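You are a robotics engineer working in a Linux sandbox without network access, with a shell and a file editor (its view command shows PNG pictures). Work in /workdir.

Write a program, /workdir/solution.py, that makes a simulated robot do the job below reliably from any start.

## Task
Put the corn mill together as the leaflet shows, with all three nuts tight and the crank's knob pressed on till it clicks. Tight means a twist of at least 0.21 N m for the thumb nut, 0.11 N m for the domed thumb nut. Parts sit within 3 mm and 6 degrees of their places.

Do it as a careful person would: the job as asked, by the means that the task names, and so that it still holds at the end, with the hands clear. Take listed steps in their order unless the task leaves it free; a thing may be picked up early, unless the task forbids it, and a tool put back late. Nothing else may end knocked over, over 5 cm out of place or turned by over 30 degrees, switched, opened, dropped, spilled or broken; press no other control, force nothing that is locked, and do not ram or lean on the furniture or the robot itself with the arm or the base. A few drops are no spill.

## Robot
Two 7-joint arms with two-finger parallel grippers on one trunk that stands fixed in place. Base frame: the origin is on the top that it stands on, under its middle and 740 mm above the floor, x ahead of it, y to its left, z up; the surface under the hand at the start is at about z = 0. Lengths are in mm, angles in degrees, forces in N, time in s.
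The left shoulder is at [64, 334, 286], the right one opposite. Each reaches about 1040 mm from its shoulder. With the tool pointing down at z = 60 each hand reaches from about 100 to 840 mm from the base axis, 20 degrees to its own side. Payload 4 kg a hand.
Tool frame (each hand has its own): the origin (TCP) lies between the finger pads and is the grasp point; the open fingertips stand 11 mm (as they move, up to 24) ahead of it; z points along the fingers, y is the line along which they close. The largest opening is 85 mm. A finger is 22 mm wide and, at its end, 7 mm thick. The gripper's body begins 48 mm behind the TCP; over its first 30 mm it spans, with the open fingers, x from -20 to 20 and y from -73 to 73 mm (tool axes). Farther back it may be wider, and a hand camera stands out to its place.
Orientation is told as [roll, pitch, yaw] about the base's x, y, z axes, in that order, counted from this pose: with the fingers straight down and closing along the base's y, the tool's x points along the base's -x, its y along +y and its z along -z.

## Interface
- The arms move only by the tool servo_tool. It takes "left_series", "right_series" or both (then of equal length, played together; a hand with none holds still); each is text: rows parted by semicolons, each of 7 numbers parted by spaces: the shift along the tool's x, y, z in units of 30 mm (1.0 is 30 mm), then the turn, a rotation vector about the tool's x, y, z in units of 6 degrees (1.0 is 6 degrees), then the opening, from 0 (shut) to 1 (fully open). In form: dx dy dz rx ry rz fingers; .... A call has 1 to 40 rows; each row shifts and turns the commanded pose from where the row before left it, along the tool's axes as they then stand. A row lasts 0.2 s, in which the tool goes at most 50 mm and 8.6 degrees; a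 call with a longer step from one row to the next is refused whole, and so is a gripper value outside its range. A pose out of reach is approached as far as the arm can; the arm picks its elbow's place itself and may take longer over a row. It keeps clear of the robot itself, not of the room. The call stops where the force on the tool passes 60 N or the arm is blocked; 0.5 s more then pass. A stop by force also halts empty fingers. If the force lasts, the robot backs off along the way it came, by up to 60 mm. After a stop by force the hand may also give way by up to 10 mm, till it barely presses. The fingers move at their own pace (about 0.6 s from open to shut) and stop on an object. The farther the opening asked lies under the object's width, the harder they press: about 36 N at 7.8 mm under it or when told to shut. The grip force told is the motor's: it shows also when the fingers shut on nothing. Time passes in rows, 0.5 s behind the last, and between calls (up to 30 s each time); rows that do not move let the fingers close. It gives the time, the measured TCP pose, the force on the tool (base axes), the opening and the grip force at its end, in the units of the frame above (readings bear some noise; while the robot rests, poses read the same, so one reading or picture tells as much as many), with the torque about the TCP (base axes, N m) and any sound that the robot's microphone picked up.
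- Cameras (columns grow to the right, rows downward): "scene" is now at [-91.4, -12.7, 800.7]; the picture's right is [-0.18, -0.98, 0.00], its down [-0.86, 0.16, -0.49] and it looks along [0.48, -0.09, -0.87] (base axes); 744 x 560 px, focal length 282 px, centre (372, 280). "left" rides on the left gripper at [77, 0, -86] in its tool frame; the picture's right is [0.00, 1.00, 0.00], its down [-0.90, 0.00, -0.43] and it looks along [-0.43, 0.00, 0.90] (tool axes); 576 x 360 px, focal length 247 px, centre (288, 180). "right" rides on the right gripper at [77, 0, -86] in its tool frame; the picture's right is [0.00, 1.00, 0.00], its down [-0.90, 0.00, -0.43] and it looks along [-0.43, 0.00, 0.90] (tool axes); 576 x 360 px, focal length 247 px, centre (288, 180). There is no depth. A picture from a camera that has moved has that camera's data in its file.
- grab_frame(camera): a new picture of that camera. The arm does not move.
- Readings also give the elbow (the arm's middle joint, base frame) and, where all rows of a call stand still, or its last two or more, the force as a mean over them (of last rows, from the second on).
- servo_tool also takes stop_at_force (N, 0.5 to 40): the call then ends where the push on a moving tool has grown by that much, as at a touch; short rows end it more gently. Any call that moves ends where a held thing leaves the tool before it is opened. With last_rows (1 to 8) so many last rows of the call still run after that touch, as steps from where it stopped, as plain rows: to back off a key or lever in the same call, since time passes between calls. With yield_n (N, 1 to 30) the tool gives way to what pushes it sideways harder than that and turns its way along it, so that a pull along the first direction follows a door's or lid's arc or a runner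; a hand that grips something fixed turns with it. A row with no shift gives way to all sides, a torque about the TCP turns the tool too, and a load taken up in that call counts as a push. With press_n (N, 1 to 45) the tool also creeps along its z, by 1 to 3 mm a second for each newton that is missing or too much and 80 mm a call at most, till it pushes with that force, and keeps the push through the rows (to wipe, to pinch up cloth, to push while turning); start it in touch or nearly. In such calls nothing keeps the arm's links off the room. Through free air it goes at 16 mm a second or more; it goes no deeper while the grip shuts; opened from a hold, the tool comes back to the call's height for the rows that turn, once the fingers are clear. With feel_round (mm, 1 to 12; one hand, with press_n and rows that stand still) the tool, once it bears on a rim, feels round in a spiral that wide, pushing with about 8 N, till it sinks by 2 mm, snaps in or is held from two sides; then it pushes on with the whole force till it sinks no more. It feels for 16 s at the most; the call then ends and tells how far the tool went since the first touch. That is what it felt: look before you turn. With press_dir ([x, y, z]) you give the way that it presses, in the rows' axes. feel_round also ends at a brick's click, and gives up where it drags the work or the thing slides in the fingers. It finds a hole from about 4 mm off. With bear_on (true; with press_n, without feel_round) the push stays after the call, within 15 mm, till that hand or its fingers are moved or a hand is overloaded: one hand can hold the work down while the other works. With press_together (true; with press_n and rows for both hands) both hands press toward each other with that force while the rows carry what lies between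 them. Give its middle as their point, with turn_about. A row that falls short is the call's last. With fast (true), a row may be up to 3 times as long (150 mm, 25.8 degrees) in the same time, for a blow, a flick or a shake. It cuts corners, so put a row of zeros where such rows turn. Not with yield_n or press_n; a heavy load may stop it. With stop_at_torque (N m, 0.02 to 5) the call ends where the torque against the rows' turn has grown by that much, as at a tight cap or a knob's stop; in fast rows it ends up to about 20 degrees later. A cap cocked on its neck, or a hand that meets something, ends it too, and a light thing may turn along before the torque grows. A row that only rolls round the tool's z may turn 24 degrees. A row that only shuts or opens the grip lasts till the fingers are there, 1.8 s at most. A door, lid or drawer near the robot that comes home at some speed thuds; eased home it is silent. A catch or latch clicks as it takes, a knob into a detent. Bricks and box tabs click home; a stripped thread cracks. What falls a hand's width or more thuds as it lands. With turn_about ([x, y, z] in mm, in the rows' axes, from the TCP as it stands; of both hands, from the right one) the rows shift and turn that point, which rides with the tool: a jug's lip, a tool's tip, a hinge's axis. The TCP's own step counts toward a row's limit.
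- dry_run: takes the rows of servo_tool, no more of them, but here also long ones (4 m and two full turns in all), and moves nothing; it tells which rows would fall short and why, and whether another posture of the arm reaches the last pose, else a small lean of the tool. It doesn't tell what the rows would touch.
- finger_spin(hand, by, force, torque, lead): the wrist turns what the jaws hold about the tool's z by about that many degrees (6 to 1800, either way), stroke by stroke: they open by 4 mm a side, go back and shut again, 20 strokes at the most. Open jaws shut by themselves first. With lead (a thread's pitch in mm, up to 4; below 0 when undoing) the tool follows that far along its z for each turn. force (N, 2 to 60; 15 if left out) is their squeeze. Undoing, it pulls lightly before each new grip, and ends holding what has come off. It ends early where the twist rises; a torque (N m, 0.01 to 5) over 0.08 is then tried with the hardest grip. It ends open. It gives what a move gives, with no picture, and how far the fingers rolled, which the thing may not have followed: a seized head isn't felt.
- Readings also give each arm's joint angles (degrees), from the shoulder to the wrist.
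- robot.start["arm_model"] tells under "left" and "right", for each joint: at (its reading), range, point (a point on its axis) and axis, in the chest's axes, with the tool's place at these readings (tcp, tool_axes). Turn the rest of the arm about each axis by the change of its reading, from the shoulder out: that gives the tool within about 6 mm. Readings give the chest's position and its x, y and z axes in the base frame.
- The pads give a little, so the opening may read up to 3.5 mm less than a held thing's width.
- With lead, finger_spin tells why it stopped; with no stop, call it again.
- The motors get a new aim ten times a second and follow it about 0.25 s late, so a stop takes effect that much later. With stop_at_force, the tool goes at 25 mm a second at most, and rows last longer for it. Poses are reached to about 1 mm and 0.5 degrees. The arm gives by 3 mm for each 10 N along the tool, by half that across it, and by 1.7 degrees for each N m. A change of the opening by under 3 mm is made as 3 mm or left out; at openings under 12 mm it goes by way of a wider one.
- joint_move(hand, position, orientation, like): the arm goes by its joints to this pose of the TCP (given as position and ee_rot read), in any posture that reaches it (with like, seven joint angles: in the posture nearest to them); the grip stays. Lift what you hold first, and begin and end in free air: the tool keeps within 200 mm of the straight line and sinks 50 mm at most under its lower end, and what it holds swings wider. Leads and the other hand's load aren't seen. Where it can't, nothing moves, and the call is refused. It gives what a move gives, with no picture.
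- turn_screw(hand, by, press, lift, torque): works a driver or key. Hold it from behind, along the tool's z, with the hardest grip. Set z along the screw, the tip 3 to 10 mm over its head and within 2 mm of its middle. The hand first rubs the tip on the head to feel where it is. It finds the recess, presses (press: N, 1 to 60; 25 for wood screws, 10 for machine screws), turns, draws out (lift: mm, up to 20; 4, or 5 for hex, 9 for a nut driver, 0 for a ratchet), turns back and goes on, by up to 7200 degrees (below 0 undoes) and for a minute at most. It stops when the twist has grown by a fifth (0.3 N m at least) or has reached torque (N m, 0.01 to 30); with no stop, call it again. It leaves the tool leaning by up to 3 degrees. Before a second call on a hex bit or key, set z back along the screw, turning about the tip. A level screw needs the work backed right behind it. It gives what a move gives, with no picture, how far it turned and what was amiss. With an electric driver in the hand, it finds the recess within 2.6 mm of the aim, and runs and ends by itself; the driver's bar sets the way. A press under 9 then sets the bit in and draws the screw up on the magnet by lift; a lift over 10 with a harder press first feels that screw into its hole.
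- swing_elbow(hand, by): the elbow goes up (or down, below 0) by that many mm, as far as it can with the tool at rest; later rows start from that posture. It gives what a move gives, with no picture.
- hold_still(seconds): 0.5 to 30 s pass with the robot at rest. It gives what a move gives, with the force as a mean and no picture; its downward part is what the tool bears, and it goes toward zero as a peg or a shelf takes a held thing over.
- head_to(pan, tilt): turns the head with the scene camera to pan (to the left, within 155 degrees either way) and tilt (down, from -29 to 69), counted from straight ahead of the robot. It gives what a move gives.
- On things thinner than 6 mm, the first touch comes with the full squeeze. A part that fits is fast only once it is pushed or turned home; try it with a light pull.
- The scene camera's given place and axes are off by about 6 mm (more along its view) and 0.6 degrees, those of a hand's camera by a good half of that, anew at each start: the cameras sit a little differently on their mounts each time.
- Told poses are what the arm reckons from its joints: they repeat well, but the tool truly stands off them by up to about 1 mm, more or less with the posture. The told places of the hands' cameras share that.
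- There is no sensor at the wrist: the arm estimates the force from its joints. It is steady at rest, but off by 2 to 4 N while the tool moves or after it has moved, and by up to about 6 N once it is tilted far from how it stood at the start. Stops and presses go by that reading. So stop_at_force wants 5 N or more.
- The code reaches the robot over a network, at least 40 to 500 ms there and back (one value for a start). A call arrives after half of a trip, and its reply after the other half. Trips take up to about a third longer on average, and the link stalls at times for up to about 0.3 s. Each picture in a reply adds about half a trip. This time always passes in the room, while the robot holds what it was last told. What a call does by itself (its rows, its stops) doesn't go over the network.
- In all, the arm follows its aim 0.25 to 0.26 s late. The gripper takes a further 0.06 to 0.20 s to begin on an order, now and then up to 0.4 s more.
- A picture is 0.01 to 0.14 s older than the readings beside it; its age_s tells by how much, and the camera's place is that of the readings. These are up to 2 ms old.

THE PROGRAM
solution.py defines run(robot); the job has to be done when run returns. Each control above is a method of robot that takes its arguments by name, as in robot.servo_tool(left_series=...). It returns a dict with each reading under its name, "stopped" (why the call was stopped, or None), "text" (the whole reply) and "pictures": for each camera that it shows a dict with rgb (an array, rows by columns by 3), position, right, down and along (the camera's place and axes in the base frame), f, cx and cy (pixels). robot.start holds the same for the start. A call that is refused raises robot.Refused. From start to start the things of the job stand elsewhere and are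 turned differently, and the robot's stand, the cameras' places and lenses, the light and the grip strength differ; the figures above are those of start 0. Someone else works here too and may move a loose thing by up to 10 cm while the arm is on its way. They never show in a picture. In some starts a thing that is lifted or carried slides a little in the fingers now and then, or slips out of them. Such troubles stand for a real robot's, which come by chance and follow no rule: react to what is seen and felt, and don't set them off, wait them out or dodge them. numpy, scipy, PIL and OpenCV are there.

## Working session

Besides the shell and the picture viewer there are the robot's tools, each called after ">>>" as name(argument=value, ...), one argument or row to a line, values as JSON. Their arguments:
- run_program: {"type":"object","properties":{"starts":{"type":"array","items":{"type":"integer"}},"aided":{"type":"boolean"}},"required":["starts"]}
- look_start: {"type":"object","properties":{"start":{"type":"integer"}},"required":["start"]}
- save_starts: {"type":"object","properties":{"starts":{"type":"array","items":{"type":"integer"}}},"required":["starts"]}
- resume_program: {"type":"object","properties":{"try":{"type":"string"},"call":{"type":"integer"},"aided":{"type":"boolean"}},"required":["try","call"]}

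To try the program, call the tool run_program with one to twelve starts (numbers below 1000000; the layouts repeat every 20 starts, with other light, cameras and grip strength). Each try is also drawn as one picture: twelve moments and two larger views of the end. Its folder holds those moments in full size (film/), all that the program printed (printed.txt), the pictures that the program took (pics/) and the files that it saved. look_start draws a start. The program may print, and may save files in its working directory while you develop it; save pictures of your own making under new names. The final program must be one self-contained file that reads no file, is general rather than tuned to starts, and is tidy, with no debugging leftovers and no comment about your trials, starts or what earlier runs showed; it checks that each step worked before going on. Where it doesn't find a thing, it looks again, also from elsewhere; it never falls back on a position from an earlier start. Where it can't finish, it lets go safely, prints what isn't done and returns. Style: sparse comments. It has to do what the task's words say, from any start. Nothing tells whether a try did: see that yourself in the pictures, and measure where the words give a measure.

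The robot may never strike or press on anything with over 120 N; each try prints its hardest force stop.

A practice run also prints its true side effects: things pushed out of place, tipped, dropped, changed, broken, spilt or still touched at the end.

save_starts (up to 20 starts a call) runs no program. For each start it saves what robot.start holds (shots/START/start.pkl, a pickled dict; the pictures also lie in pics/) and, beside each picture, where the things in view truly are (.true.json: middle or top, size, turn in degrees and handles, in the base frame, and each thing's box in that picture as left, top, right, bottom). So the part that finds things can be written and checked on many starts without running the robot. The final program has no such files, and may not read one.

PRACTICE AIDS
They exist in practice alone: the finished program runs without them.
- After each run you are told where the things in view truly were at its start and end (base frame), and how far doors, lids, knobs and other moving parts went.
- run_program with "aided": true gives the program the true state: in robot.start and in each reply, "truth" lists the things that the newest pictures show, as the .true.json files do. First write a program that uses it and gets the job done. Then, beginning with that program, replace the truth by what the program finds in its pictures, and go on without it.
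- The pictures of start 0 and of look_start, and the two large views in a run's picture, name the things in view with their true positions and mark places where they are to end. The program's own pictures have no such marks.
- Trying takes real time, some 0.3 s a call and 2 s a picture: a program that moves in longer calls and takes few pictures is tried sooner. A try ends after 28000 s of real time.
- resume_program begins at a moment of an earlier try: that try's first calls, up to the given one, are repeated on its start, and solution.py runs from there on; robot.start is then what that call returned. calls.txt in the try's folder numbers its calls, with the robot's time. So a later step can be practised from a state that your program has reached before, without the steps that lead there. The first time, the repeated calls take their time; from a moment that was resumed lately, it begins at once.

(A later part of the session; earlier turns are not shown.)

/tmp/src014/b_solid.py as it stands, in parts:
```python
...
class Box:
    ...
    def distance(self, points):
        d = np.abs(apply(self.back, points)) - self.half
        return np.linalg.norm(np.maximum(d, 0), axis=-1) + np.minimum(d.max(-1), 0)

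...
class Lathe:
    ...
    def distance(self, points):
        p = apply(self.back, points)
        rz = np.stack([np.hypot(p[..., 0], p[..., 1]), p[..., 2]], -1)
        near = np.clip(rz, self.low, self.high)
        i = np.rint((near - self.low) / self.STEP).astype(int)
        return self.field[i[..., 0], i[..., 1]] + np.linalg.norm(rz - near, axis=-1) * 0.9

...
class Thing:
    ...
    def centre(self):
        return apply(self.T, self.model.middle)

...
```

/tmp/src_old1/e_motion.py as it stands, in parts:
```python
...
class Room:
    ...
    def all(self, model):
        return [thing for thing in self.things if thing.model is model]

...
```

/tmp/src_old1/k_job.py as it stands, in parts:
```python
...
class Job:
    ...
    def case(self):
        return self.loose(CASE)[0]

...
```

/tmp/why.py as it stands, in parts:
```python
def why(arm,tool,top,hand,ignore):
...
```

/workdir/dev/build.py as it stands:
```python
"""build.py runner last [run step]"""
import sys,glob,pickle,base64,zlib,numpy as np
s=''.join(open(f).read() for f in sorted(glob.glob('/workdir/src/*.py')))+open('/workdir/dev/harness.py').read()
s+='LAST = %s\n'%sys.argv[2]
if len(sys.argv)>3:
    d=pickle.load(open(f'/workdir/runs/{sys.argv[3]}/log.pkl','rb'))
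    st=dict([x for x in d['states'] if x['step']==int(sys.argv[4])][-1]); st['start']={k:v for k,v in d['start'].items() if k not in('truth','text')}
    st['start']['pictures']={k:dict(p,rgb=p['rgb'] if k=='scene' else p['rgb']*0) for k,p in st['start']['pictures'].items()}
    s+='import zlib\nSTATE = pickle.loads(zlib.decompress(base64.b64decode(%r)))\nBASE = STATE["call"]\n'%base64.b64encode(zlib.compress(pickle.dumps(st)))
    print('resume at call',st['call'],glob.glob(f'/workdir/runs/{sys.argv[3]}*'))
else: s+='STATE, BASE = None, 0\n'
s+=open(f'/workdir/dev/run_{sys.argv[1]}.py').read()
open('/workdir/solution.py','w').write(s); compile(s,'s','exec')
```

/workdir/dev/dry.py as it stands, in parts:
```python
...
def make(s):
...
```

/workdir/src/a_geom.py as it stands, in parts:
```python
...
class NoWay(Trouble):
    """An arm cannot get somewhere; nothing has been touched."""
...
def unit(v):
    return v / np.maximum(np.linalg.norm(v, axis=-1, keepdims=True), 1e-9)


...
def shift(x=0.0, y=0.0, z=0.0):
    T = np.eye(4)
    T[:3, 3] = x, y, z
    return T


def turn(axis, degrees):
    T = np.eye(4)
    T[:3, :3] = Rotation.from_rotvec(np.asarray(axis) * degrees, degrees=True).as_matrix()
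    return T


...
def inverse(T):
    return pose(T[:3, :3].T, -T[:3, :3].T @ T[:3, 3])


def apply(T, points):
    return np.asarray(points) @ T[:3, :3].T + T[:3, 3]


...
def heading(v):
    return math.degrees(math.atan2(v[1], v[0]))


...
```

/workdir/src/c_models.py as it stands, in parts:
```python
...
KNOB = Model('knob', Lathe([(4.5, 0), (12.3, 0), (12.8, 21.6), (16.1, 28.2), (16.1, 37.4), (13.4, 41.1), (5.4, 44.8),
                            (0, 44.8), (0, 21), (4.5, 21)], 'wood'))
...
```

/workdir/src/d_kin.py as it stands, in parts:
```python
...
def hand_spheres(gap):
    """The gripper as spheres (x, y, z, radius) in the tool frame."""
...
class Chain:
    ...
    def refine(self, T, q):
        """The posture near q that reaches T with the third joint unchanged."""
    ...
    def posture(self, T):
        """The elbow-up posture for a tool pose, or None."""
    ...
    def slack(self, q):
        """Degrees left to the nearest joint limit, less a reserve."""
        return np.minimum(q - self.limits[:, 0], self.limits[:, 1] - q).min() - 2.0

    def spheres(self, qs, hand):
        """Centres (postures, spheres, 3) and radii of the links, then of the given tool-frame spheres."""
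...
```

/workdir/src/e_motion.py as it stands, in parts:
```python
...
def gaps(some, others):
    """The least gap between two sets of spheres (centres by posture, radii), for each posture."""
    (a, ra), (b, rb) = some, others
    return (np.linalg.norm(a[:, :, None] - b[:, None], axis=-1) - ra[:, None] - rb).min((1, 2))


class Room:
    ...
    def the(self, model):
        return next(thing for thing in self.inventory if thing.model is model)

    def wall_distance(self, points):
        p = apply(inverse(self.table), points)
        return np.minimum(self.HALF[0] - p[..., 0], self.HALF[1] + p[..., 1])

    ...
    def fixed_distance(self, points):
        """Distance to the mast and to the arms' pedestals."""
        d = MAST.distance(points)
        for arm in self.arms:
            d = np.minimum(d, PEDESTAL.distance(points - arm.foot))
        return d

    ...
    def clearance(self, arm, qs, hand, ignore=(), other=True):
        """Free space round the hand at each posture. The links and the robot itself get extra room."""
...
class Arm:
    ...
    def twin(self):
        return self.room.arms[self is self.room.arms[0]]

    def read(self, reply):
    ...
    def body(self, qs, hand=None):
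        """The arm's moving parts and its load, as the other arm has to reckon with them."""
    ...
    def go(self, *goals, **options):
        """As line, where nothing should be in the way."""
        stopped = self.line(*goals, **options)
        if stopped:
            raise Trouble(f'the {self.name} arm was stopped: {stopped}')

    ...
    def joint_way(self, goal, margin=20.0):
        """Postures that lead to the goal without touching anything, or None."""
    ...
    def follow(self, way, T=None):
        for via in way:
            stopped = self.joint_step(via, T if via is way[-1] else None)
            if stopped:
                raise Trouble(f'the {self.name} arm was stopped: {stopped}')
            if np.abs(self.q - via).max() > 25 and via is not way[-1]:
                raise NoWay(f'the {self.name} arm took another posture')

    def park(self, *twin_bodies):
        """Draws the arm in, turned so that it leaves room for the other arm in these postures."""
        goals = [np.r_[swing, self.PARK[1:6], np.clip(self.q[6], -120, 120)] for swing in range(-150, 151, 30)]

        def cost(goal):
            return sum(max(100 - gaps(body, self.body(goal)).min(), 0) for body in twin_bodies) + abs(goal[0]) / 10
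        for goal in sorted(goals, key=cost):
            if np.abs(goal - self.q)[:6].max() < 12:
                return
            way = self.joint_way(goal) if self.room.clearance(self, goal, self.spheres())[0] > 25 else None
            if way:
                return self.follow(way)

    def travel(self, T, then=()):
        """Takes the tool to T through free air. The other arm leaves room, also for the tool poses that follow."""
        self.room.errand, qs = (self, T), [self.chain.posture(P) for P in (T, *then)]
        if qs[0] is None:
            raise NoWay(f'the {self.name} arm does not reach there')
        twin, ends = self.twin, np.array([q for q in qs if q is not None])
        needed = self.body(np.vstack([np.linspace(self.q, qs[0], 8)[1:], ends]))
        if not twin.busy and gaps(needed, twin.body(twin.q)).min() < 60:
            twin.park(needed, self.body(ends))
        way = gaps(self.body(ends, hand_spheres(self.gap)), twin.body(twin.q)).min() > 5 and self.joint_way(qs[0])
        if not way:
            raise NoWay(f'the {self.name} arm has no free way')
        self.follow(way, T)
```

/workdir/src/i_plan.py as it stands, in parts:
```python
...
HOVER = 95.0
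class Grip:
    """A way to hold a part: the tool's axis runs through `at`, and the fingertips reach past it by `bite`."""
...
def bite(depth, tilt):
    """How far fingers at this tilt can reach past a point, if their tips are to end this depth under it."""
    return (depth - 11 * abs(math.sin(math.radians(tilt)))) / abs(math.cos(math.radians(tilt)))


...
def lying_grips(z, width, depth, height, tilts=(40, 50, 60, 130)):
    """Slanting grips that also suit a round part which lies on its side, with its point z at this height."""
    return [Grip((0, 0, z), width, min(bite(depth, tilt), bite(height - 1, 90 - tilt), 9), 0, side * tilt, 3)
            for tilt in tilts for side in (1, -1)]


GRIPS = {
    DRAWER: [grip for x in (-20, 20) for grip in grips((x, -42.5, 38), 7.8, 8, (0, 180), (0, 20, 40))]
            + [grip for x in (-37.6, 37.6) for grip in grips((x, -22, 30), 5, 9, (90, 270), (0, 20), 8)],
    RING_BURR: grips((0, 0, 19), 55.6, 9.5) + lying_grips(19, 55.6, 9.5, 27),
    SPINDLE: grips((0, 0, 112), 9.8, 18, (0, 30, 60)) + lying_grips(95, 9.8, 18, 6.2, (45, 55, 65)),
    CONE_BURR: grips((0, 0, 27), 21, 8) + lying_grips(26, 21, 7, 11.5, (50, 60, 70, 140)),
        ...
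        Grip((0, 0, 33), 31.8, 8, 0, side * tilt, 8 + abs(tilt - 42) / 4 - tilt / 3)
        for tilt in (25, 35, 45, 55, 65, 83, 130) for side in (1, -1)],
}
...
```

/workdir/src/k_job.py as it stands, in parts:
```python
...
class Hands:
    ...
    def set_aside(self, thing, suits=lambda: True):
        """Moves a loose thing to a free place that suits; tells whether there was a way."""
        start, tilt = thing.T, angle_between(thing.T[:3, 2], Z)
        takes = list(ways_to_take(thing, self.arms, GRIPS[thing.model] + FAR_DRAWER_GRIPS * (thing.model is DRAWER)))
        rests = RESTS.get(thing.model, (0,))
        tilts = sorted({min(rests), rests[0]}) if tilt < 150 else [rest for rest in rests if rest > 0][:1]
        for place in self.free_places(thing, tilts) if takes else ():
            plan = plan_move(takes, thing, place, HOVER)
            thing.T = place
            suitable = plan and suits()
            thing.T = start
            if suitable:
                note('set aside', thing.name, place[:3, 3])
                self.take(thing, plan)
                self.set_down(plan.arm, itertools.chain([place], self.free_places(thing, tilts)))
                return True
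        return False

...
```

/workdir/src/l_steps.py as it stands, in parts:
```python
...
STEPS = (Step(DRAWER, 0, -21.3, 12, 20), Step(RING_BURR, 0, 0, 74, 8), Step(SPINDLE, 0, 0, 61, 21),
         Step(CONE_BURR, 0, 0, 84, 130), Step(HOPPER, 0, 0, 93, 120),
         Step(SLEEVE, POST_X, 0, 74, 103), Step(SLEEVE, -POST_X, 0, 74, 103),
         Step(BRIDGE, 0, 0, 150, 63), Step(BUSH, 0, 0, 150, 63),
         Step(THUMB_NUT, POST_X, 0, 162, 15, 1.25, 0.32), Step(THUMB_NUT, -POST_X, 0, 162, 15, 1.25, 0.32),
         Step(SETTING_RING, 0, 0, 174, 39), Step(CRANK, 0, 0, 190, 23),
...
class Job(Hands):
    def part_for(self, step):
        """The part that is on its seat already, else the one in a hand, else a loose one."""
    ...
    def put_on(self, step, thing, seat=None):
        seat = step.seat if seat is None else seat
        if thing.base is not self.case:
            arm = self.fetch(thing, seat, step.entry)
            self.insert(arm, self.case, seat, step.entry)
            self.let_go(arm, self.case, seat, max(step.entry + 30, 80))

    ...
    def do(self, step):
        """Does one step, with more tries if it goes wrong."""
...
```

```bash
cd /workdir && cat /tmp/why.py; cat > /tmp/k18.py <<'EOF'
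import sys; sys.argv=['x']
exec(open('/workdir/dev/dry.py').read().split("if __name__=='__main__'")[0])
exec('def why'+open('/tmp/why.py').read().split('def why')[1].split('\nfor ')[0].split('\nsim')[0])
sim,job=make(18); room=job.room; k=room.the(KNOB)
print(k.T, k.centre, 'table',apply(inverse(room.table),k.centre), room.wall_distance(k.centre), room.fixed_distance(k.centre[None]))
print([(t.name,round(t.distance(k.hull).min())) for t in room.things if t is not k and t.distance(k.hull).min()<200])
for g in GRIPS[KNOB]:
    for arm in job.arms:
        spins=[turn(Z,a) for a in range(0,360,15)]
        for sp in spins:
            T=k.T@sp@g.T
            if abs(T[2,1])<0.1 and T[2,2]<-0.1: print(g.tilt,arm.name,'%.2f'%T[2,2],why(arm,T,HOVER,g.hand,[k]))
EOF
export OMP_NUM_THREADS=1 OPENBLAS_NUM_THREADS=1; python /tmp/k18.py
```

```text
def why(arm,tool,top,hand,ignore):
    room=arm.room
    if (apply(tool, hand[:, :3])[:, 2] - hand[:, 3]).min() < 0.3: return 'table'
    lim=arm.chain.limits.copy(); arm.chain.limits=lim*2+np.array([-9,9])
    qs=[arm.chain.posture(raised(tool,h)) for h in (0,top/2,top)]; arm.chain.limits=lim
    if any(q is None for q in qs): return 'reach%s'%''.join('01'[q is None] for q in qs)
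    qs=np.array(qs); sl=np.minimum(qs-lim[:,0],lim[:,1]-qs).min(0)
    if sl.min()<5: return 'j%d(%.0f)'%(sl.argmin()+1,sl.min())
    c,r=arm.chain.spheres(qs,hand); L=len(r)-len(hand); r[:L]+=5
    d={'wall':room.wall_distance(c)-10,'fixed':room.fixed_distance(c)-12,'twin':SHOULDER.distance(c-arm.twin.foot)}
    for t in room.things:
        if t not in ignore: d[t.name]=t.distance(c)
    d={k:((v-r)[:,3:].min(),(v-r)[:,3:].min(0).argmin()+3) for k,v in d.items()}
    d['self']=gaps((c[:,L:],r[L:]),(c[:,:5],r[:5]-8)).min(),0
    k=min(d,key=d.get); return '%s%.0f@%d'%(k,*d[k])
[[   0.12    0.22   -0.97  260.76]
 [  -0.03    0.97    0.22 -530.02]
 [   0.99    0.      0.12   12.26]
 [   0.      0.      0.      1.  ]] [ 239.1  -525.02   14.99] table [ -81.9  -498.36   14.99] 101.638366037656 [194.56]
[('bush', 175), ('thumb nut', 69), ('setting ring', 157)]
0 left -0.12 table
0 left -0.12 table
0 right -0.12 table
0 right -0.12 table
25 left -0.53 reach111
25 right -0.53 reach111
-25 left -0.53 table
-25 right -0.53 table
35 left -0.67 reach111
35 right -0.67 reach111
-35 left -0.67 reach111
-35 right -0.67 reach111
45 left -0.79 reach111
45 right -0.79 reach111
-45 left -0.79 reach111
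-45 right -0.79 reach111
55 left -0.88 reach111
55 right -0.88 reach111
-55 left -0.88 reach111
-55 right -0.88 reach111
65 left -0.95 reach111
65 right -0.95 reach111
-65 left -0.95 reach111
-65 right -0.95 reach111
83 left -1.00 reach111
83 right -1.00 j4(3)
-83 left -1.00 reach111
-83 right -1.00 j4(3)
130 left -0.68 reach111
130 right -0.68 wall-11@12
-130 left -0.68 reach111
-130 right -0.68 j7(3)
```

```bash
cd /workdir && python - <<'EOF'
import re
p='src/i_plan.py'; s=open(p).read()
s=s.replace('''    return [Grip((0, 0, z), width, min(bite(depth, tilt), bite(height - 1, 90 - tilt), 9), 0, side * tilt, 3)
            for tilt in tilts for side in (1, -1)]
''','''    bites = {tilt: min(bite(depth, tilt), 9) for tilt in tilts} | {90: 9, 110: 9}
    return [Grip((0, 0, z), width, min(most, bite(height - 1, 90 - tilt)), 0, side * tilt, 3)
            for tilt, most in bites.items() for side in (1, -1)]
''')
s=s.replace("for tilt in (25, 35, 45, 55, 65, 83, 130) for side","for tilt in (25, 35, 45, 55, 65, 83, 100, 115, 130) for side")
open(p,'w').write(s)
p='src/k_job.py'; s=open(p).read()
s=s.replace('''        tilts = sorted({min(rests), rests[0]}) if tilt < 150 else [rest for rest in rests if rest > 0][:1]
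''','''        tilts = sorted({min(rests), min(rests, key=lambda rest: abs(rest - tilt))}) if tilt < 150 else sorted(rests)[1:2]
''')
open(p,'w').write(s)
EOF
export OMP_NUM_THREADS=1 OPENBLAS_NUM_THREADS=1; timeout 500 python dev/dry.py 18 | tail -3; cat /tmp/dryA.txt /tmp/dryB.txt | grep -v '^\(0\|5\|13\|8\|14\|3\|18\|2\|4\|6\|10\|11\|knob:\) '
```

```text
18 [] 113s 73 4778 drawe:l0/1 ring :r0/1 spind:l15/9 cone :r30/11 hoppe:l30/11 sleev:l0/6 sleev:l0/1 bridg:r0/2 bush:r45/18 <set aside thumb nut [ 203.2 -191.3    0. ]> thumb:r30/13 thumb:l0/11 thumb:r0/2 setti:r15/9 <crank yaw 0> crank:r0/1 <fork right 22.0 45> domed:l0/1 <set aside knob [ 399.9 -303.4   12.5]> knob:r100/26 <set aside knob [ 422.2 -303.4    0. ]> knob:r-45/11 knob:r0/2
ring burr: the left arm has no free way
ring burr: the left arm has no free way
ring burr: the left arm has no free way
ring burr: the ring burr cannot be put on in this grip
ring burr: the left arm has no free way
ring burr: the left arm has no free way
ring burr: the left arm has no free way
ring burr: the left arm has no free way
7 [] 75s 16 1040 <set aside crank [ 216.  -501.7    0. ]> crank:r15/15 drawe:r40/18 ring :l15/7 <TROUBLE the left arm has no free way> <TROUBLE the left arm has no free way> <TROUBLE the left arm has no free way> <TROUBLE the ring burr cannot be put on in this grip> <TROUBLE the left arm has no free way> <TROUBLE the left arm has no free way> <TROUBLE the left arm has no free way> <TROUBLE the left arm has no free way> FAILED
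12 [] 114s 74 5023 <set aside cone burr [250.1   8.6   0. ]> cone :r30/13 <set aside thumb nut [316.   31.1   0. ]> thumb:r30/16 drawe:r40/15 ring :r0/1 spind:l30/14 cone :r30/11 hoppe:r30/11 sleev:r0/3 sleev:r0/4 bridg:r0/2 bush:r0/2 thumb:r0/1 thumb:r0/1 setti:r30/13 <crank yaw 0> crank:r15/9 <fork right 20.6 72> domed:l0/19 <set aside knob [315.7  75.1   0. ]> knob:l-65/38 knob:r0/1
```

```bash
cd /workdir && cat > /tmp/k7.py <<'EOF'
import sys; sys.argv=['x']
exec(open('/workdir/dev/dry.py').read().split("if __name__=='__main__'")[0])
exec(open('/tmp/why.py').read())
sim,job=make(7); room=job.room; job.scout.catch_up=lambda n:None
for a in job.arms: a.park()
job.do(STEPS[0])
try: job.put_on(STEPS[1],job.part_for(STEPS[1]))
except Trouble as t: print(t)
arm,T=room.errand; g=arm.chain.posture(T)
print('case',job.case.T[:3,3],'arm',arm.name,arm.T[:3,3],arm.q,'goal',T[:3,3],g,'twin',arm.twin.T[:3,3],arm.twin.q)
h=arm.spheres()
print(room.clearance(arm,np.linspace(arm.q,g,12),h), room.clearance(arm,np.linspace(arm.q,g,12),h,other=False))
print(gaps(arm.body(g,hand_spheres(arm.gap)),arm.twin.body(arm.twin.q)))
print(why(arm,arm.T,0.1,h,[arm.load]),why(arm,T,0.1,h,[arm.load]))
print(room.table[:3,3],heading(room.table[:,0]))
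for sw in range(-150,151,30):
    q=np.r_[sw,Arm.PARK[1:]]; print(sw,room.clearance(arm.twin,q,arm.twin.spheres())[0],gaps(arm.body(g),arm.twin.body(q)), gaps(arm.body(np.linspace(arm.q,g,8)),arm.twin.body(q)).min())
EOF
export OMP_NUM_THREADS=1 OPENBLAS_NUM_THREADS=1; timeout 500 python /tmp/k7.py
```

```text
the left arm has no free way
case [336. -59.   0.] arm left [-145.12   37.39  126.75] [136.75  25.16   0.   114.85  18.89  47.49  53.52] goal [338.93 -57.24 222.75] [ 44.7   29.14   0.    85.62 -15.51  69.73 -69.73] twin [ 190.4  -403.82  431.73] [-30.  -22.    0.  100.    0.  102.   28.8]
[-12.46 -24.2  -60.25 -65.   -14.36   9.68  25.33  56.79  60.    47.44  36.86  49.25] [-12.46 -24.2  -60.25 -65.   -14.36   9.68  25.33  56.79  60.    47.44  36.86  49.25]
[300.79]
fixed-12@227 case49@97
[ 285.85 -143.85    0.  ] 45.15965270996094
-150 60.0 [228.08] 58.13251809556627
-120 60.0 [218.3] 29.96528031716778
-90 60.0 [251.96] 33.087346626729015
-60 60.0 [277.18] 60.14407332301377
-30 60.0 [280.14] 88.51701639189446
0 60.0 [210.32] 91.60275636472508
30 60.0 [164.58] 18.528995363973536
60 60.0 [167.7] -37.06945134151263
90 60.0 [217.68] -46.04601433223624
120 60.0 [279.27] -17.999881446555747
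150 60.0 [259.12] 49.24856847020203
```

```bash
cd /workdir && python - <<'EOF'
p='src/e_motion.py'; s=open(p).read()
s=s.replace('''    def park(self, *twin_bodies):''','''    def back_out(self):
        """From a tight spot, takes the tool a short straight way into the open; tells whether it did."""
        hand = self.spheres()
        here = self.room.clearance(self, self.q, hand)[0]
        best = here + 15, None
        for way in unit(np.array(list(itertools.product((-1, 0, 1), (-1, 0, 1), (0.2, 1))))):
            qs = [self.chain.refine(shift(*way * far) @ self.T, self.q) for far in range(10, 101, 10)]
            if all(q is not None and self.chain.slack(q) > 0 for q in qs):
                free = self.room.clearance(self, np.array(qs), hand)
                if free.min() > min(here, 20) - 1:
                    best = max(best, (free[-1] + way[2], way), key=first)
        if best[1] is not None:
            self.go(shift(*best[1] * 100) @ self.T, step=5, stop_at_force=12)
        return best[1] is not None

    def park(self, *twin_bodies):''')
s=s.replace('''            if way:
                return self.follow(way)

''','''            if way:
                return self.follow(way)
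        if self.back_out():
            self.park(*twin_bodies)

''')
s=s.replace('''        way = gaps(self.body(ends, hand_spheres(self.gap)), twin.body(twin.q)).min() > 5 and self.joint_way(qs[0])
        if not way:
''','''        if gaps(self.body(ends, hand_spheres(self.gap)), twin.body(twin.q)).min() < 5:
            raise NoWay(f'the {twin.name} arm is in the way')
        way = self.joint_way(qs[0]) or self.back_out() and self.joint_way(qs[0])
        if not way:
''')
open(p,'w').write(s)
EOF
export OMP_NUM_THREADS=1 OPENBLAS_NUM_THREADS=1; timeout 500 python dev/dry.py 7 | tail -3; cat /tmp/dryA.txt /tmp/dryB.txt | grep -v '^\(0\|5\|13\|8\|14\|3\|18\|2\|4\|6\|10\|11\|knob:\|7\|12\|ring\) '; pgrep -fa dry.py
```

```text
sleeve: the left arm is in the way
7 [] 118s 88 5339 <set aside crank [ 216.  -501.7    0. ]> crank:r15/15 drawe:r40/18 ring :l15/7 spind:r0/14 cone :l30/16 hoppe:r30/11 sleev:r0/10 <TROUBLE the left arm is in the way> sleev:l15/12 sleev:l45/19 bridg:r0/3 bush:r0/2 thumb:l0/38 thumb:r0/8 setti:r0/2 <crank yaw 0> crank:r15/9 <fork right 21.2 45> <set aside domed nut [ 472.7 -221.1    0. ]> domed:r0/1 domed:l0/5 <set aside knob [ 519.6 -298.8    0. ]> knob:r45/17 knob:r0/1
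9 [] 105s 65 4430 drawe:r0/6 ring :l0/1 spind:l30/13 cone :l30/11 hoppe:l30/11 sleev:l0/2 sleev:l0/1 bridg:r0/1 bush:l0/1 thumb:l0/3 thumb:l0/1 setti:r0/3 <crank yaw 0> crank:l0/1 <fork right 22.6 45> domed:l0/1 <set aside knob [ 226.7 -110.2    0. ]> knob:l-35/27 knob:l0/1
1 [] 110s 69 4334 drawe:r0/9 ring :l15/9 spind:l15/10 cone :l30/11 hoppe:r30/11 sleev:l0/1 sleev:r0/1 bridg:r0/1 bush:r15/9 thumb:l0/8 thumb:l0/4 setti:r0/3 <crank yaw 0> crank:r0/1 <fork left 27.7 45> <set aside domed nut [ 332.9 -410.2    0. ]> domed:r15/9 domed:r0/9 <set aside knob [247.7  96.2   0. ]> knob:r-35/15 knob:r0/1
15 [] 118s 69 4560 <set aside ring burr [383.4 427.    0. ]> ring :l15/11 drawe:l20/13 ring :l0/3 spind:l30/15 cone :r30/11 hoppe:l30/11 sleev:l15/7 sleev:l0/1 bridg:r0/3 bush:r0/2 thumb:r0/2 thumb:l0/12 setti:r15/7 <crank yaw 180> crank:r0/1 <fork left 24.3 45> domed:r0/6 <set aside knob [ 251.8 -167.1    0. ]> knob:r-35/12 knob:l0/4
16 [] 88s 78 4953 <set aside crank [ 153.5 -121.9    0. ]> crank:l15/10 drawe:l40/20 ring :l30/15 spind:l0/4 cone :l30/13 hoppe:l30/11 sleev:r-15/6 sleev:l0/1 bridg:r15/7 bush:r45/19 thumb:l0/1 thumb:r0/1 setti:l0/3 <crank yaw 0> crank:l0/6 <fork right 21.9 45> domed:l0/13 <set aside knob [ 347.9 -208.7    0. ]> knob:l-45/14 knob:l0/1
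17 [] 73s 65 4301 drawe:l0/2 ring :l15/9 spind:l30/13 cone :r30/11 hoppe:r30/11 sleev:r0/5 sleev:r0/1 bridg:r0/1 bush:r45/18 thumb:r0/4 <set aside thumb nut [314.6  45.6   0. ]> thumb:r15/10 thumb:r0/1 setti:r15/6 <crank yaw 0> crank:r30/14 <fork right 20.5 45> <set aside domed nut [314.6  45.6   0. ]> domed:r15/8 domed:l0/2 <set aside knob [ 257.2 -571.3    0. ]> knob:r-65/25 knob:r0/5
```

```bash
cd /workdir && sleep 20; tail -1 /tmp/dryB.txt; pkill -f dry.py; python dev/build.py dev "range(15)" && rm -rf old/src015 && cp -r src old/src015
```

```text
17 [] 73s 65 4301 drawe:l0/2 ring :l15/9 spind:l30/13 cone :r30/11 hoppe:r30/11 sleev:r0/5 sleev:r0/1 bridg:r0/1 bush:r45/18 thumb:r0/4 <set aside thumb nut [314.6  45.6   0. ]> thumb:r15/10 thumb:r0/1 setti:r15/6 <crank yaw 0> crank:r30/14 <fork right 20.5 45> <set aside domed nut [314.6  45.6   0. ]> domed:r15/8 domed:l0/2 <set aside knob [ 257.2 -571.3    0. ]> knob:r-65/25 knob:r0/5
```

>>> run_program(
  starts=[0,2,5,7,8,9,13,14,15,18],
  aided=true,
)

```text
start 0: the program ran to its end; ended at 867 s after 368 calls; force stops 0; side effects: none; picture: runs/015_start0/film.png
truly, at the start (base frame, mm): corn mill case middle [357.0, -110.0, 88.0], turned 163.0 degrees; meal drawer middle [201.0, 141.0, 22.0], turned 153.0 degrees; ring burr middle [569.0, 269.0, 13.0], turned -39.0 degrees; spindle middle [287.0, 338.0, 84.0], turned -64.0 degrees; cone burr middle [351.0, 259.0, 16.0], turned -48.0 degrees; hopper middle [422.0, 103.0, 29.0], turned -154.0 degrees; bridge middle [425.0, -459.0, 6.0], turned -6.0 degrees; brass bush middle [207.0, -322.0, 12.0], turned 102.0 degrees; crank middle [320.0, -362.0, 16.0], turned 149.0 degrees; sleeve middle [449.0, 219.0, 38.0], turned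 -91.0 degrees; sleeve middle [407.0, 334.0, 38.0], turned -100.0 degrees; thumb nut middle [154.0, -329.0, 8.0], turned 38.0 degrees; thumb nut middle [258.0, -463.0, 8.0], turned -56.0 degrees; crank knob middle [253.0, -253.0, 15.0], turned -2.0 degrees; leaflet middle [620.0, -20.0, 133.0], turned -87.0 degrees
truly, at the end (base frame, mm): corn mill case middle [357.0, -110.0, 88.0], turned 163.0 degrees; meal drawer middle [364.0, -90.0, 34.0], turned 163.0 degrees; ring burr middle [357.0, -111.0, 87.0], turned 169.0 degrees; spindle middle [357.0, -111.0, 137.0], turned 165.0 degrees; cone burr middle [356.0, -111.0, 100.0], turned 40.0 degrees; hopper middle [356.0, -111.0, 121.0], turned -12.0 degrees; bridge middle [357.0, -111.0, 156.0], turned -17.0 degrees; brass bush middle [357.0, -111.0, 162.0], turned 56.0 degrees; setting ring middle [133.0, -428.0, 8.0], turned 69.0 degrees; crank middle [320.0, -362.0, 16.0], turned 149.0 degrees; sleeve middle [272.0, -85.0, 112.0], turned 161.0 degrees; sleeve middle [441.0, -136.0, 112.0], turned 138.0 degrees; thumb nut middle [119.0, -348.0, 8.0], turned -92.0 degrees; thumb nut middle [258.0, -463.0, 8.0], turned -56.0 degrees; domed thumb nut middle [211.0, -593.0, 10.0], turned -108.0 degrees; crank knob middle [253.0, -253.0, 15.0], turned -2.0 degrees
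thumb nut: the thumb nut slipped out of the fingers
thumb nut: the fingers missed the thumb nut
thumb nut: the fingers missed the thumb nut
thumb nut: the fingers missed the thumb nut
thumb nut: the fingers missed the thumb nut
thumb nut: the fingers missed the thumb nut
thumb nut: no grip suits the thumb nut
thumb nut: the fingers missed the thumb nut
FAILED 9
end

start 2: the program ran to its end; ended at 1403 s after 492 calls; force stops 0; side effects: none; picture: runs/015_start2/film.png
truly, at the start (base frame, mm): corn mill case middle [390.0, 111.0, 88.0], turned -88.0 degrees; meal drawer middle [139.0, 195.0, 22.0], turned 173.0 degrees; ring burr middle [170.0, 399.0, 13.0], turned -47.0 degrees; spindle middle [258.0, 468.0, 84.0], turned -75.0 degrees; cone burr middle [584.0, 448.0, 16.0], turned 105.0 degrees; hopper middle [351.0, 338.0, 29.0], turned -67.0 degrees; bridge middle [421.0, -235.0, 6.0], turned -70.0 degrees; brass bush middle [119.0, 78.0, 12.0], turned 124.0 degrees; setting ring middle [376.0, -60.0, 8.0], turned -16.0 degrees; crank middle [295.0, -181.0, 16.0], turned 49.0 degrees; sleeve middle [465.0, 427.0, 38.0], turned -76.0 degrees; sleeve middle [407.0, 519.0, 38.0], turned -90.0 degrees; thumb nut middle [183.0, -326.0, 8.0], turned -9.0 degrees; thumb nut middle [244.0, 66.0, 8.0], turned -9.0 degrees; domed thumb nut middle [151.0, -384.0, 10.0], turned -11.0 degrees; crank knob middle [80.0, -247.0, 15.0], turned -95.0 degrees
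truly, at the end (base frame, mm): corn mill case middle [390.0, 110.0, 88.0], turned -88.0 degrees; meal drawer middle [368.0, 110.0, 34.0], turned -88.0 degrees; ring burr middle [389.0, 110.0, 87.0], turned -119.0 degrees; cone burr middle [390.0, 111.0, 100.0], turned 78.0 degrees; hopper middle [389.0, 109.0, 121.0], turned -32.0 degrees; bridge middle [390.0, 110.0, 156.0], turned -88.0 degrees; setting ring middle [390.0, 111.0, 182.0], turned -44.0 degrees; crank middle [391.0, 69.0, 203.0], turned -88.0 degrees; sleeve middle [386.0, 199.0, 112.0], turned -180.0 degrees; sleeve middle [393.0, 23.0, 112.0], turned 92.0 degrees; thumb nut middle [393.0, 23.0, 170.0], turned 32.0 degrees; thumb nut middle [387.0, 198.0, 170.0], turned 42.0 degrees; domed thumb nut middle [81.0, -389.0, 10.0], turned -10.0 degrees; crank knob middle [80.0, -247.0, 15.0], turned -95.0 degrees; spindle holder middle [258.0, 468.0, 14.0], turned -75.0 degrees
drawer: the drawer slipped out of the fingers
cone burr: the cone burr slipped out of the fingers
thumb nut: the thumb nut is not where it was
domed nut: the fingers missed the domed nut
domed nut: the fingers missed the domed nut
domed nut: no grip suits the domed nut
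domed nut: no grip suits the domed nut
domed nut: no grip suits the domed nut
domed nut: no grip suits the domed nut
domed nut: no grip suits the domed nut
domed nut: no grip suits the domed nut
FAILED 13
end

start 5: the program ran to its end; ended at 732 s after 331 calls; force stops 0; side effects: none; picture: runs/015_start5/film.png
truly, at the start (base frame, mm): corn mill case middle [329.0, -40.0, 88.0], turned -139.0 degrees; meal drawer middle [277.0, 190.0, 22.0], turned -92.0 degrees; ring burr middle [526.0, 469.0, 13.0], turned 177.0 degrees; spindle middle [226.0, 349.0, 84.0], turned -82.0 degrees; cone burr middle [578.0, 279.0, 16.0], turned 152.0 degrees; hopper middle [464.0, 184.0, 29.0], turned -86.0 degrees; bridge middle [496.0, -346.0, 6.0], turned -93.0 degrees; brass bush middle [634.0, -272.0, 12.0], turned 115.0 degrees; setting ring middle [300.0, -471.0, 8.0], turned -18.0 degrees; crank middle [359.0, -307.0, 16.0], turned 174.0 degrees; sleeve middle [368.0, 286.0, 38.0], turned -63.0 degrees; sleeve middle [330.0, 378.0, 38.0], turned -66.0 degrees; thumb nut middle [406.0, -376.0, 8.0], turned -41.0 degrees; thumb nut middle [280.0, -245.0, 8.0], turned 143.0 degrees; crank knob middle [199.0, -217.0, 15.0], turned 52.0 degrees; leaflet middle [634.0, -11.0, 133.0], turned -91.0 degrees
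truly, at the end (base frame, mm): 
bush: the bush slipped out of the fingers
bush: the fingers missed the bush
bush: the fingers missed the bush
bush: the fingers missed the bush
bush: the fingers missed the bush
bush: the bush is not where it was
bush: the bush is not where it was
bush: the fingers missed the bush
FAILED 8
end

start 7: the program ran to its end; ended at 1107 s after 326 calls; force stops 0; side effects: none; picture: runs/015_start7/film.png
truly, at the start (base frame, mm): corn mill case middle [336.0, -59.0, 88.0], turned -44.0 degrees; meal drawer middle [-33.0, -201.0, 22.0], turned -9.0 degrees; spindle middle [8.0, 160.0, 84.0], turned -73.0 degrees; cone burr middle [-62.0, 263.0, 16.0], turned -156.0 degrees; hopper middle [144.0, 17.0, 29.0], turned -40.0 degrees; bridge middle [662.0, -175.0, 6.0], turned 19.0 degrees; brass bush middle [417.0, -272.0, 12.0], turned -115.0 degrees; setting ring middle [395.0, -507.0, 8.0], turned -22.0 degrees; crank middle [168.0, -148.0, 16.0], turned 95.0 degrees; sleeve middle [185.0, 170.0, 38.0], turned -36.0 degrees; sleeve middle [113.0, 252.0, 38.0], turned -10.0 degrees; thumb nut middle [226.0, -367.0, 8.0], turned -131.0 degrees; thumb nut middle [348.0, -330.0, 8.0], turned 173.0 degrees; domed thumb nut middle [500.0, -360.0, 10.0], turned -81.0 degrees; crank knob middle [609.0, -415.0, 15.0], turned -113.0 degrees; leaflet middle [469.0, 66.0, 133.0], turned -45.0 degrees
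truly, at the end (base frame, mm): corn mill case middle [336.0, -59.0, 88.0], turned -44.0 degrees; meal drawer middle [321.0, -74.0, 34.0], turned -44.0 degrees; ring burr middle [336.0, -60.0, 87.0], turned -53.0 degrees; spindle middle [8.0, 159.0, 84.0], turned -31.0 degrees; cone burr middle [-62.0, 263.0, 16.0], turned -156.0 degrees; hopper middle [144.0, 17.0, 29.0], turned -40.0 degrees; bridge middle [662.0, -175.0, 6.0], turned 19.0 degrees; brass bush middle [417.0, -272.0, 12.0], turned -115.0 degrees; setting ring middle [395.0, -507.0, 8.0], turned -22.0 degrees; crank middle [256.0, -500.0, 16.0], turned 0.0 degrees; sleeve middle [185.0, 170.0, 38.0], turned -36.0 degrees; sleeve middle [113.0, 252.0, 38.0], turned -10.0 degrees; thumb nut middle [226.0, -367.0, 8.0], turned -131.0 degrees; thumb nut middle [348.0, -330.0, 8.0], turned 173.0 degrees; domed thumb nut middle [500.0, -360.0, 10.0], turned -81.0 degrees; crank knob middle [609.0, -415.0, 15.0], turned -113.0 degrees
spindle: the spindle slipped out of the fingers
spindle: the spindle is not to be found
spindle: the spindle is not to be found
spindle: the spindle is not to be found
spindle: the spindle is not to be found
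spindle: the spindle is not to be found
spindle: the spindle is not to be found
spindle: the spindle is not to be found
FAILED 2
end

start 8: the program ran to its end; ended at 1626 s after 540 calls; force stops 0; side effects: none; picture: runs/015_start8/film.png
truly, at the start (base frame, mm): corn mill case middle [395.0, 65.0, 88.0], turned -90.0 degrees; meal drawer middle [252.0, 281.0, 22.0], turned -34.0 degrees; ring burr middle [503.0, 541.0, 13.0], turned 34.0 degrees; spindle middle [279.0, 444.0, 84.0], turned -71.0 degrees; cone burr middle [312.0, 548.0, 16.0], turned 138.0 degrees; hopper middle [204.0, 113.0, 29.0], turned -175.0 degrees; bridge middle [221.0, -449.0, 6.0], turned -8.0 degrees; brass bush middle [400.0, -309.0, 12.0], turned 44.0 degrees; setting ring middle [242.0, -134.0, 8.0], turned 11.0 degrees; crank middle [365.0, -175.0, 16.0], turned 4.0 degrees; sleeve middle [429.0, 402.0, 38.0], turned -110.0 degrees; sleeve middle [544.0, 340.0, 38.0], turned -109.0 degrees; thumb nut middle [372.0, 237.0, 8.0], turned 102.0 degrees; thumb nut middle [444.0, -90.0, 8.0], turned -10.0 degrees; domed thumb nut middle [294.0, 97.0, 10.0], turned 104.0 degrees; crank knob middle [480.0, -201.0, 15.0], turned 16.0 degrees
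truly, at the end (base frame, mm): corn mill case middle [395.0, 65.0, 88.0], turned -90.0 degrees; meal drawer middle [374.0, 66.0, 34.0], turned -90.0 degrees; ring burr middle [394.0, 65.0, 87.0], turned 19.0 degrees; cone burr middle [395.0, 65.0, 100.0], turned -165.0 degrees; hopper middle [394.0, 64.0, 121.0], turned -76.0 degrees; bridge middle [395.0, 65.0, 156.0], turned -90.0 degrees; setting ring middle [396.0, 64.0, 183.0], turned -49.0 degrees; crank middle [394.0, 24.0, 204.0], turned -92.0 degrees; sleeve middle [395.0, -23.0, 112.0], turned 161.0 degrees; sleeve middle [394.0, 153.0, 112.0], turned 130.0 degrees; thumb nut middle [395.0, 153.0, 170.0], turned -75.0 degrees; thumb nut middle [395.0, -23.0, 170.0], turned 84.0 degrees; domed thumb nut middle [396.0, 64.0, 213.0], turned -33.0 degrees; crank knob middle [393.0, -17.0, 220.0], turned -165.0 degrees; spindle holder middle [279.0, 444.0, 14.0], turned -71.0 degrees
drawer: the hopper is not where it was
drawer: the drawer is not home
thumb nut: the thumb nut is not as it seemed
thumb nut: the thumb nut is not as it seemed
end

start 9: the program ran to its end; ended at 1939 s after 598 calls; force stops 0; side effects: none; picture: runs/015_start9/film.png
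truly, at the start (base frame, mm): corn mill case middle [419.0, 74.0, 88.0], turned -103.0 degrees; meal drawer middle [206.0, 137.0, 22.0], turned -83.0 degrees; ring burr middle [626.0, 344.0, 13.0], turned 146.0 degrees; spindle middle [221.0, 396.0, 84.0], turned -124.0 degrees; cone burr middle [339.0, 424.0, 16.0], turned 18.0 degrees; hopper middle [360.0, 279.0, 29.0], turned -77.0 degrees; bridge middle [549.0, -285.0, 6.0], turned -18.0 degrees; brass bush middle [217.0, -84.0, 12.0], turned -147.0 degrees; setting ring middle [407.0, -376.0, 8.0], turned 83.0 degrees; crank middle [384.0, -145.0, 16.0], turned 93.0 degrees; sleeve middle [458.0, 362.0, 38.0], turned -115.0 degrees; sleeve middle [501.0, 315.0, 38.0], turned -122.0 degrees; thumb nut middle [291.0, -16.0, 8.0], turned -22.0 degrees; thumb nut middle [468.0, -94.0, 8.0], turned 38.0 degrees; domed thumb nut middle [485.0, -149.0, 10.0], turned 129.0 degrees; leaflet middle [631.0, 59.0, 133.0], turned -91.0 degrees
truly, at the end (base frame, mm): corn mill case middle [419.0, 74.0, 88.0], turned -103.0 degrees; meal drawer middle [398.0, 79.0, 34.0], turned -103.0 degrees; ring burr middle [419.0, 73.0, 87.0], turned -159.0 degrees; cone burr middle [419.0, 74.0, 100.0], turned -134.0 degrees; hopper middle [418.0, 73.0, 121.0], turned 117.0 degrees; bridge middle [419.0, 74.0, 156.0], turned 77.0 degrees; setting ring middle [419.0, 73.0, 183.0], turned 98.0 degrees; crank middle [409.0, 34.0, 204.0], turned -105.0 degrees; sleeve middle [439.0, 159.0, 112.0], turned -108.0 degrees; sleeve middle [399.0, -12.0, 112.0], turned 71.0 degrees; thumb nut middle [399.0, -12.0, 170.0], turned 94.0 degrees; thumb nut middle [439.0, 159.0, 170.0], turned 25.0 degrees; domed thumb nut middle [419.0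, 73.0, 213.0], turned 114.0 degrees; crank knob middle [398.0, -5.0, 220.0], turned -94.0 degrees; spindle holder middle [221.0, 396.0, 14.0], turned -124.0 degrees
ring burr: the ring burr is not where it was
ring burr: the ring burr slipped out of the fingers
sleeve: the sleeve stays 21 mm above its seat
sleeve: the sleeve stays 20 mm above its seat
sleeve: the sleeve slipped out of the fingers
sleeve: the sleeve slipped out of the fingers
knob: the left arm refuses: it found no way there; nothing moved
end

start 13: the program ran to its end; ended at 1504 s after 505 calls; force stops 0; side effects: none; picture: runs/015_start13/film.png
truly, at the start (base frame, mm): corn mill case middle [419.0, -108.0, 88.0], turned -107.0 degrees; meal drawer middle [210.0, 2.0, 22.0], turned 4.0 degrees; ring burr middle [397.0, 368.0, 13.0], turned -90.0 degrees; spindle middle [238.0, 271.0, 84.0], turned -89.0 degrees; cone burr middle [371.0, 120.0, 16.0], turned 46.0 degrees; hopper middle [596.0, 187.0, 29.0], turned 127.0 degrees; bridge middle [454.0, -447.0, 6.0], turned -91.0 degrees; brass bush middle [582.0, -424.0, 12.0], turned 134.0 degrees; setting ring middle [229.0, -500.0, 8.0], turned -37.0 degrees; crank middle [323.0, -360.0, 16.0], turned -70.0 degrees; sleeve middle [386.0, 182.0, 38.0], turned -113.0 degrees; sleeve middle [344.0, 223.0, 38.0], turned -53.0 degrees; thumb nut middle [271.0, -269.0, 8.0], turned -2.0 degrees; thumb nut middle [522.0, -595.0, 8.0], turned 22.0 degrees; domed thumb nut middle [401.0, -369.0, 10.0], turned -121.0 degrees; crank knob middle [231.0, -372.0, 15.0], turned -18.0 degrees
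truly, at the end (base frame, mm): corn mill case middle [419.0, -108.0, 88.0], turned -107.0 degrees; meal drawer middle [399.0, -103.0, 34.0], turned -107.0 degrees; ring burr middle [420.0, -108.0, 87.0], turned -167.0 degrees; cone burr middle [419.0, -108.0, 100.0], turned -153.0 degrees; hopper middle [420.0, -108.0, 121.0], turned 97.0 degrees; bridge middle [420.0, -108.0, 156.0], turned 73.0 degrees; setting ring middle [420.0, -109.0, 183.0], turned 128.0 degrees; crank middle [407.0, -147.0, 204.0], turned -109.0 degrees; sleeve middle [393.0, -193.0, 112.0], turned -83.0 degrees; sleeve middle [445.0, -24.0, 112.0], turned -10.0 degrees; thumb nut middle [394.0, -192.0, 170.0], turned 43.0 degrees; thumb nut middle [445.0, -24.0, 170.0], turned 35.0 degrees; domed thumb nut middle [420.0, -109.0, 213.0], turned -168.0 degrees; crank knob middle [394.0, -186.0, 220.0], turned -116.0 degrees; spindle holder middle [238.0, 271.0, 14.0], turned -89.0 degrees
end

start 14: the program ran to its end; ended at 1587 s after 534 calls; force stops 0; side effects: none; picture: runs/015_start14/film.png
truly, at the start (base frame, mm): corn mill case middle [408.0, -77.0, 88.0], turned -70.0 degrees; meal drawer middle [219.0, -23.0, 22.0], turned 21.0 degrees; ring burr middle [536.0, 232.0, 13.0], turned -130.0 degrees; spindle middle [306.0, 339.0, 84.0], turned -108.0 degrees; cone burr middle [197.0, 163.0, 16.0], turned 150.0 degrees; hopper middle [386.0, 128.0, 29.0], turned -80.0 degrees; bridge middle [161.0, -341.0, 6.0], turned 96.0 degrees; brass bush middle [227.0, -354.0, 12.0], turned -70.0 degrees; setting ring middle [492.0, -343.0, 8.0], turned 112.0 degrees; crank middle [342.0, -283.0, 16.0], turned 91.0 degrees; sleeve middle [475.0, 334.0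, 38.0], turned -81.0 degrees; sleeve middle [366.0, 277.0, 38.0], turned -113.0 degrees; thumb nut middle [412.0, -328.0, 8.0], turned 12.0 degrees; thumb nut middle [252.0, -487.0, 8.0], turned -14.0 degrees; domed thumb nut middle [573.0, -292.0, 10.0], turned -8.0 degrees; crank knob middle [260.0, -165.0, 15.0], turned -69.0 degrees
truly, at the end (base frame, mm): corn mill case middle [408.0, -77.0, 88.0], turned -70.0 degrees; meal drawer middle [388.0, -85.0, 34.0], turned -70.0 degrees; ring burr middle [408.0, -77.0, 87.0], turned -20.0 degrees; cone burr middle [408.0, -78.0, 100.0], turned 47.0 degrees; hopper middle [408.0, -77.0, 121.0], turned -103.0 degrees; bridge middle [408.0, -78.0, 156.0], turned 110.0 degrees; brass bush middle [408.0, -78.0, 162.0], turned 85.0 degrees; setting ring middle [408.0, -79.0, 183.0], turned 147.0 degrees; crank middle [421.0, -117.0, 204.0], turned -72.0 degrees; sleeve middle [378.0, 6.0, 112.0], turned 119.0 degrees; sleeve middle [438.0, -160.0, 112.0], turned 102.0 degrees; thumb nut middle [438.0, -160.0, 170.0], turned 48.0 degrees; thumb nut middle [379.0, 5.0, 170.0], turned 157.0 degrees; domed thumb nut middle [408.0, -79.0, 213.0], turned -35.0 degrees; crank knob middle [434.0, -156.0, 220.0], turned -12.0 degrees; spindle holder middle [307.0, 339.0, 14.0], turned -108.0 degrees
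drawer: the drawer is not home
thumb nut: the thumb nut is not where it was
end

start 15: the program ran to its end; ended at 1678 s after 529 calls; force stops 0; side effects: none; picture: runs/015_start15/film.png
truly, at the start (base frame, mm): corn mill case middle [237.0, 41.0, 88.0], turned -175.0 degrees; meal drawer middle [570.0, 386.0, 22.0], turned 64.0 degrees; ring burr middle [263.0, 252.0, 13.0], turned 7.0 degrees; spindle middle [198.0, 346.0, 84.0], turned -125.0 degrees; cone burr middle [407.0, 3.0, 16.0], turned -5.0 degrees; hopper middle [374.0, 250.0, 29.0], turned -178.0 degrees; bridge middle [504.0, -377.0, 6.0], turned 80.0 degrees; brass bush middle [413.0, -401.0, 12.0], turned -45.0 degrees; setting ring middle [308.0, -489.0, 8.0], turned -145.0 degrees; crank middle [464.0, -88.0, 16.0], turned 104.0 degrees; sleeve middle [574.0, 248.0, 38.0], turned -59.0 degrees; sleeve middle [466.0, 240.0, 38.0], turned -128.0 degrees; thumb nut middle [401.0, -514.0, 8.0], turned -72.0 degrees; thumb nut middle [193.0, -199.0, 8.0], turned -8.0 degrees; domed thumb nut middle [326.0, -185.0, 10.0], turned 79.0 degrees; crank knob middle [166.0, -269.0, 15.0], turned -153.0 degrees
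truly, at the end (base frame, mm): corn mill case middle [237.0, 41.0, 88.0], turned -175.0 degrees; meal drawer middle [236.0, 62.0, 34.0], turned -175.0 degrees; ring burr middle [238.0, 41.0, 87.0], turned 11.0 degrees; cone burr middle [237.0, 41.0, 100.0], turned -167.0 degrees; hopper middle [239.0, 41.0, 121.0], turned -176.0 degrees; bridge middle [237.0, 41.0, 156.0], turned 5.0 degrees; brass bush middle [238.0, 41.0, 162.0], turned -66.0 degrees; setting ring middle [238.0, 41.0, 183.0], turned 24.0 degrees; crank middle [279.0, 43.0, 204.0], turned 3.0 degrees; sleeve middle [150.0, 33.0, 112.0], turned -159.0 degrees; sleeve middle [325.0, 50.0, 112.0], turned -33.0 degrees; thumb nut middle [150.0, 33.0, 170.0], turned -46.0 degrees; thumb nut middle [325.0, 49.0, 170.0], turned -1.0 degrees; domed thumb nut middle [238.0, 41.0, 213.0], turned 21.0 degrees; crank knob middle [320.0, 45.0, 220.0], turned 22.0 degrees; spindle holder middle [198.0, 346.0, 14.0], turned -125.0 degrees
thumb nut: the thumb nut is not as it seemed
end

start 18: the program ran to its end; ended at 1599 s after 554 calls; force stops 0; side effects: none; picture: runs/015_start18/film.png
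truly, at the start (base frame, mm): corn mill case middle [403.0, -49.0, 88.0], turned -95.0 degrees; meal drawer middle [191.0, -72.0, 22.0], turned 95.0 degrees; ring burr middle [236.0, 108.0, 13.0], turned -61.0 degrees; spindle middle [270.0, 334.0, 84.0], turned -74.0 degrees; cone burr middle [338.0, 142.0, 16.0], turned -145.0 degrees; hopper middle [452.0, 173.0, 29.0], turned -93.0 degrees; bridge middle [567.0, -407.0, 6.0], turned 70.0 degrees; brass bush middle [158.0, -312.0, 12.0], turned 33.0 degrees; setting ring middle [293.0, -327.0, 8.0], turned -59.0 degrees; crank middle [511.0, -201.0, 16.0], turned -178.0 degrees; sleeve middle [351.0, 309.0, 38.0], turned -59.0 degrees; sleeve middle [506.0, 381.0, 38.0], turned -113.0 degrees; thumb nut middle [209.0, -419.0, 8.0], turned -149.0 degrees; thumb nut middle [460.0, -383.0, 8.0], turned 65.0 degrees; domed thumb nut middle [327.0, -243.0, 10.0], turned 4.0 degrees; crank knob middle [239.0, -525.0, 15.0], turned -13.0 degrees
truly, at the end (base frame, mm): corn mill case middle [403.0, -49.0, 88.0], turned -94.0 degrees; meal drawer middle [382.0, -47.0, 34.0], turned -94.0 degrees; ring burr middle [403.0, -49.0, 87.0], turned -155.0 degrees; cone burr middle [403.0, -49.0, 100.0], turned -19.0 degrees; hopper middle [402.0, -49.0, 121.0], turned -111.0 degrees; bridge middle [403.0, -49.0, 156.0], turned 86.0 degrees; setting ring middle [403.0, -50.0, 183.0], turned 63.0 degrees; crank middle [399.0, -90.0, 204.0], turned -95.0 degrees; sleeve middle [410.0, 39.0, 112.0], turned -33.0 degrees; sleeve middle [397.0, -138.0, 112.0], turned -162.0 degrees; thumb nut middle [396.0, -137.0, 170.0], turned -45.0 degrees; thumb nut middle [410.0, 38.0, 170.0], turned 160.0 degrees; domed thumb nut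 middle [403.0, -50.0, 213.0], turned -91.0 degrees; crank knob middle [395.0, -131.0, 220.0], turned 146.0 degrees; spindle holder middle [270.0, 334.0, 14.0], turned -74.0 degrees
thumb nut: the thumb nut is not as it seemed
thumb nut: the thumb nut is not as it seemed
thumb nut: the thumb nut is not as it seemed
thumb nut: the thumb nut slipped out of the fingers
end
```

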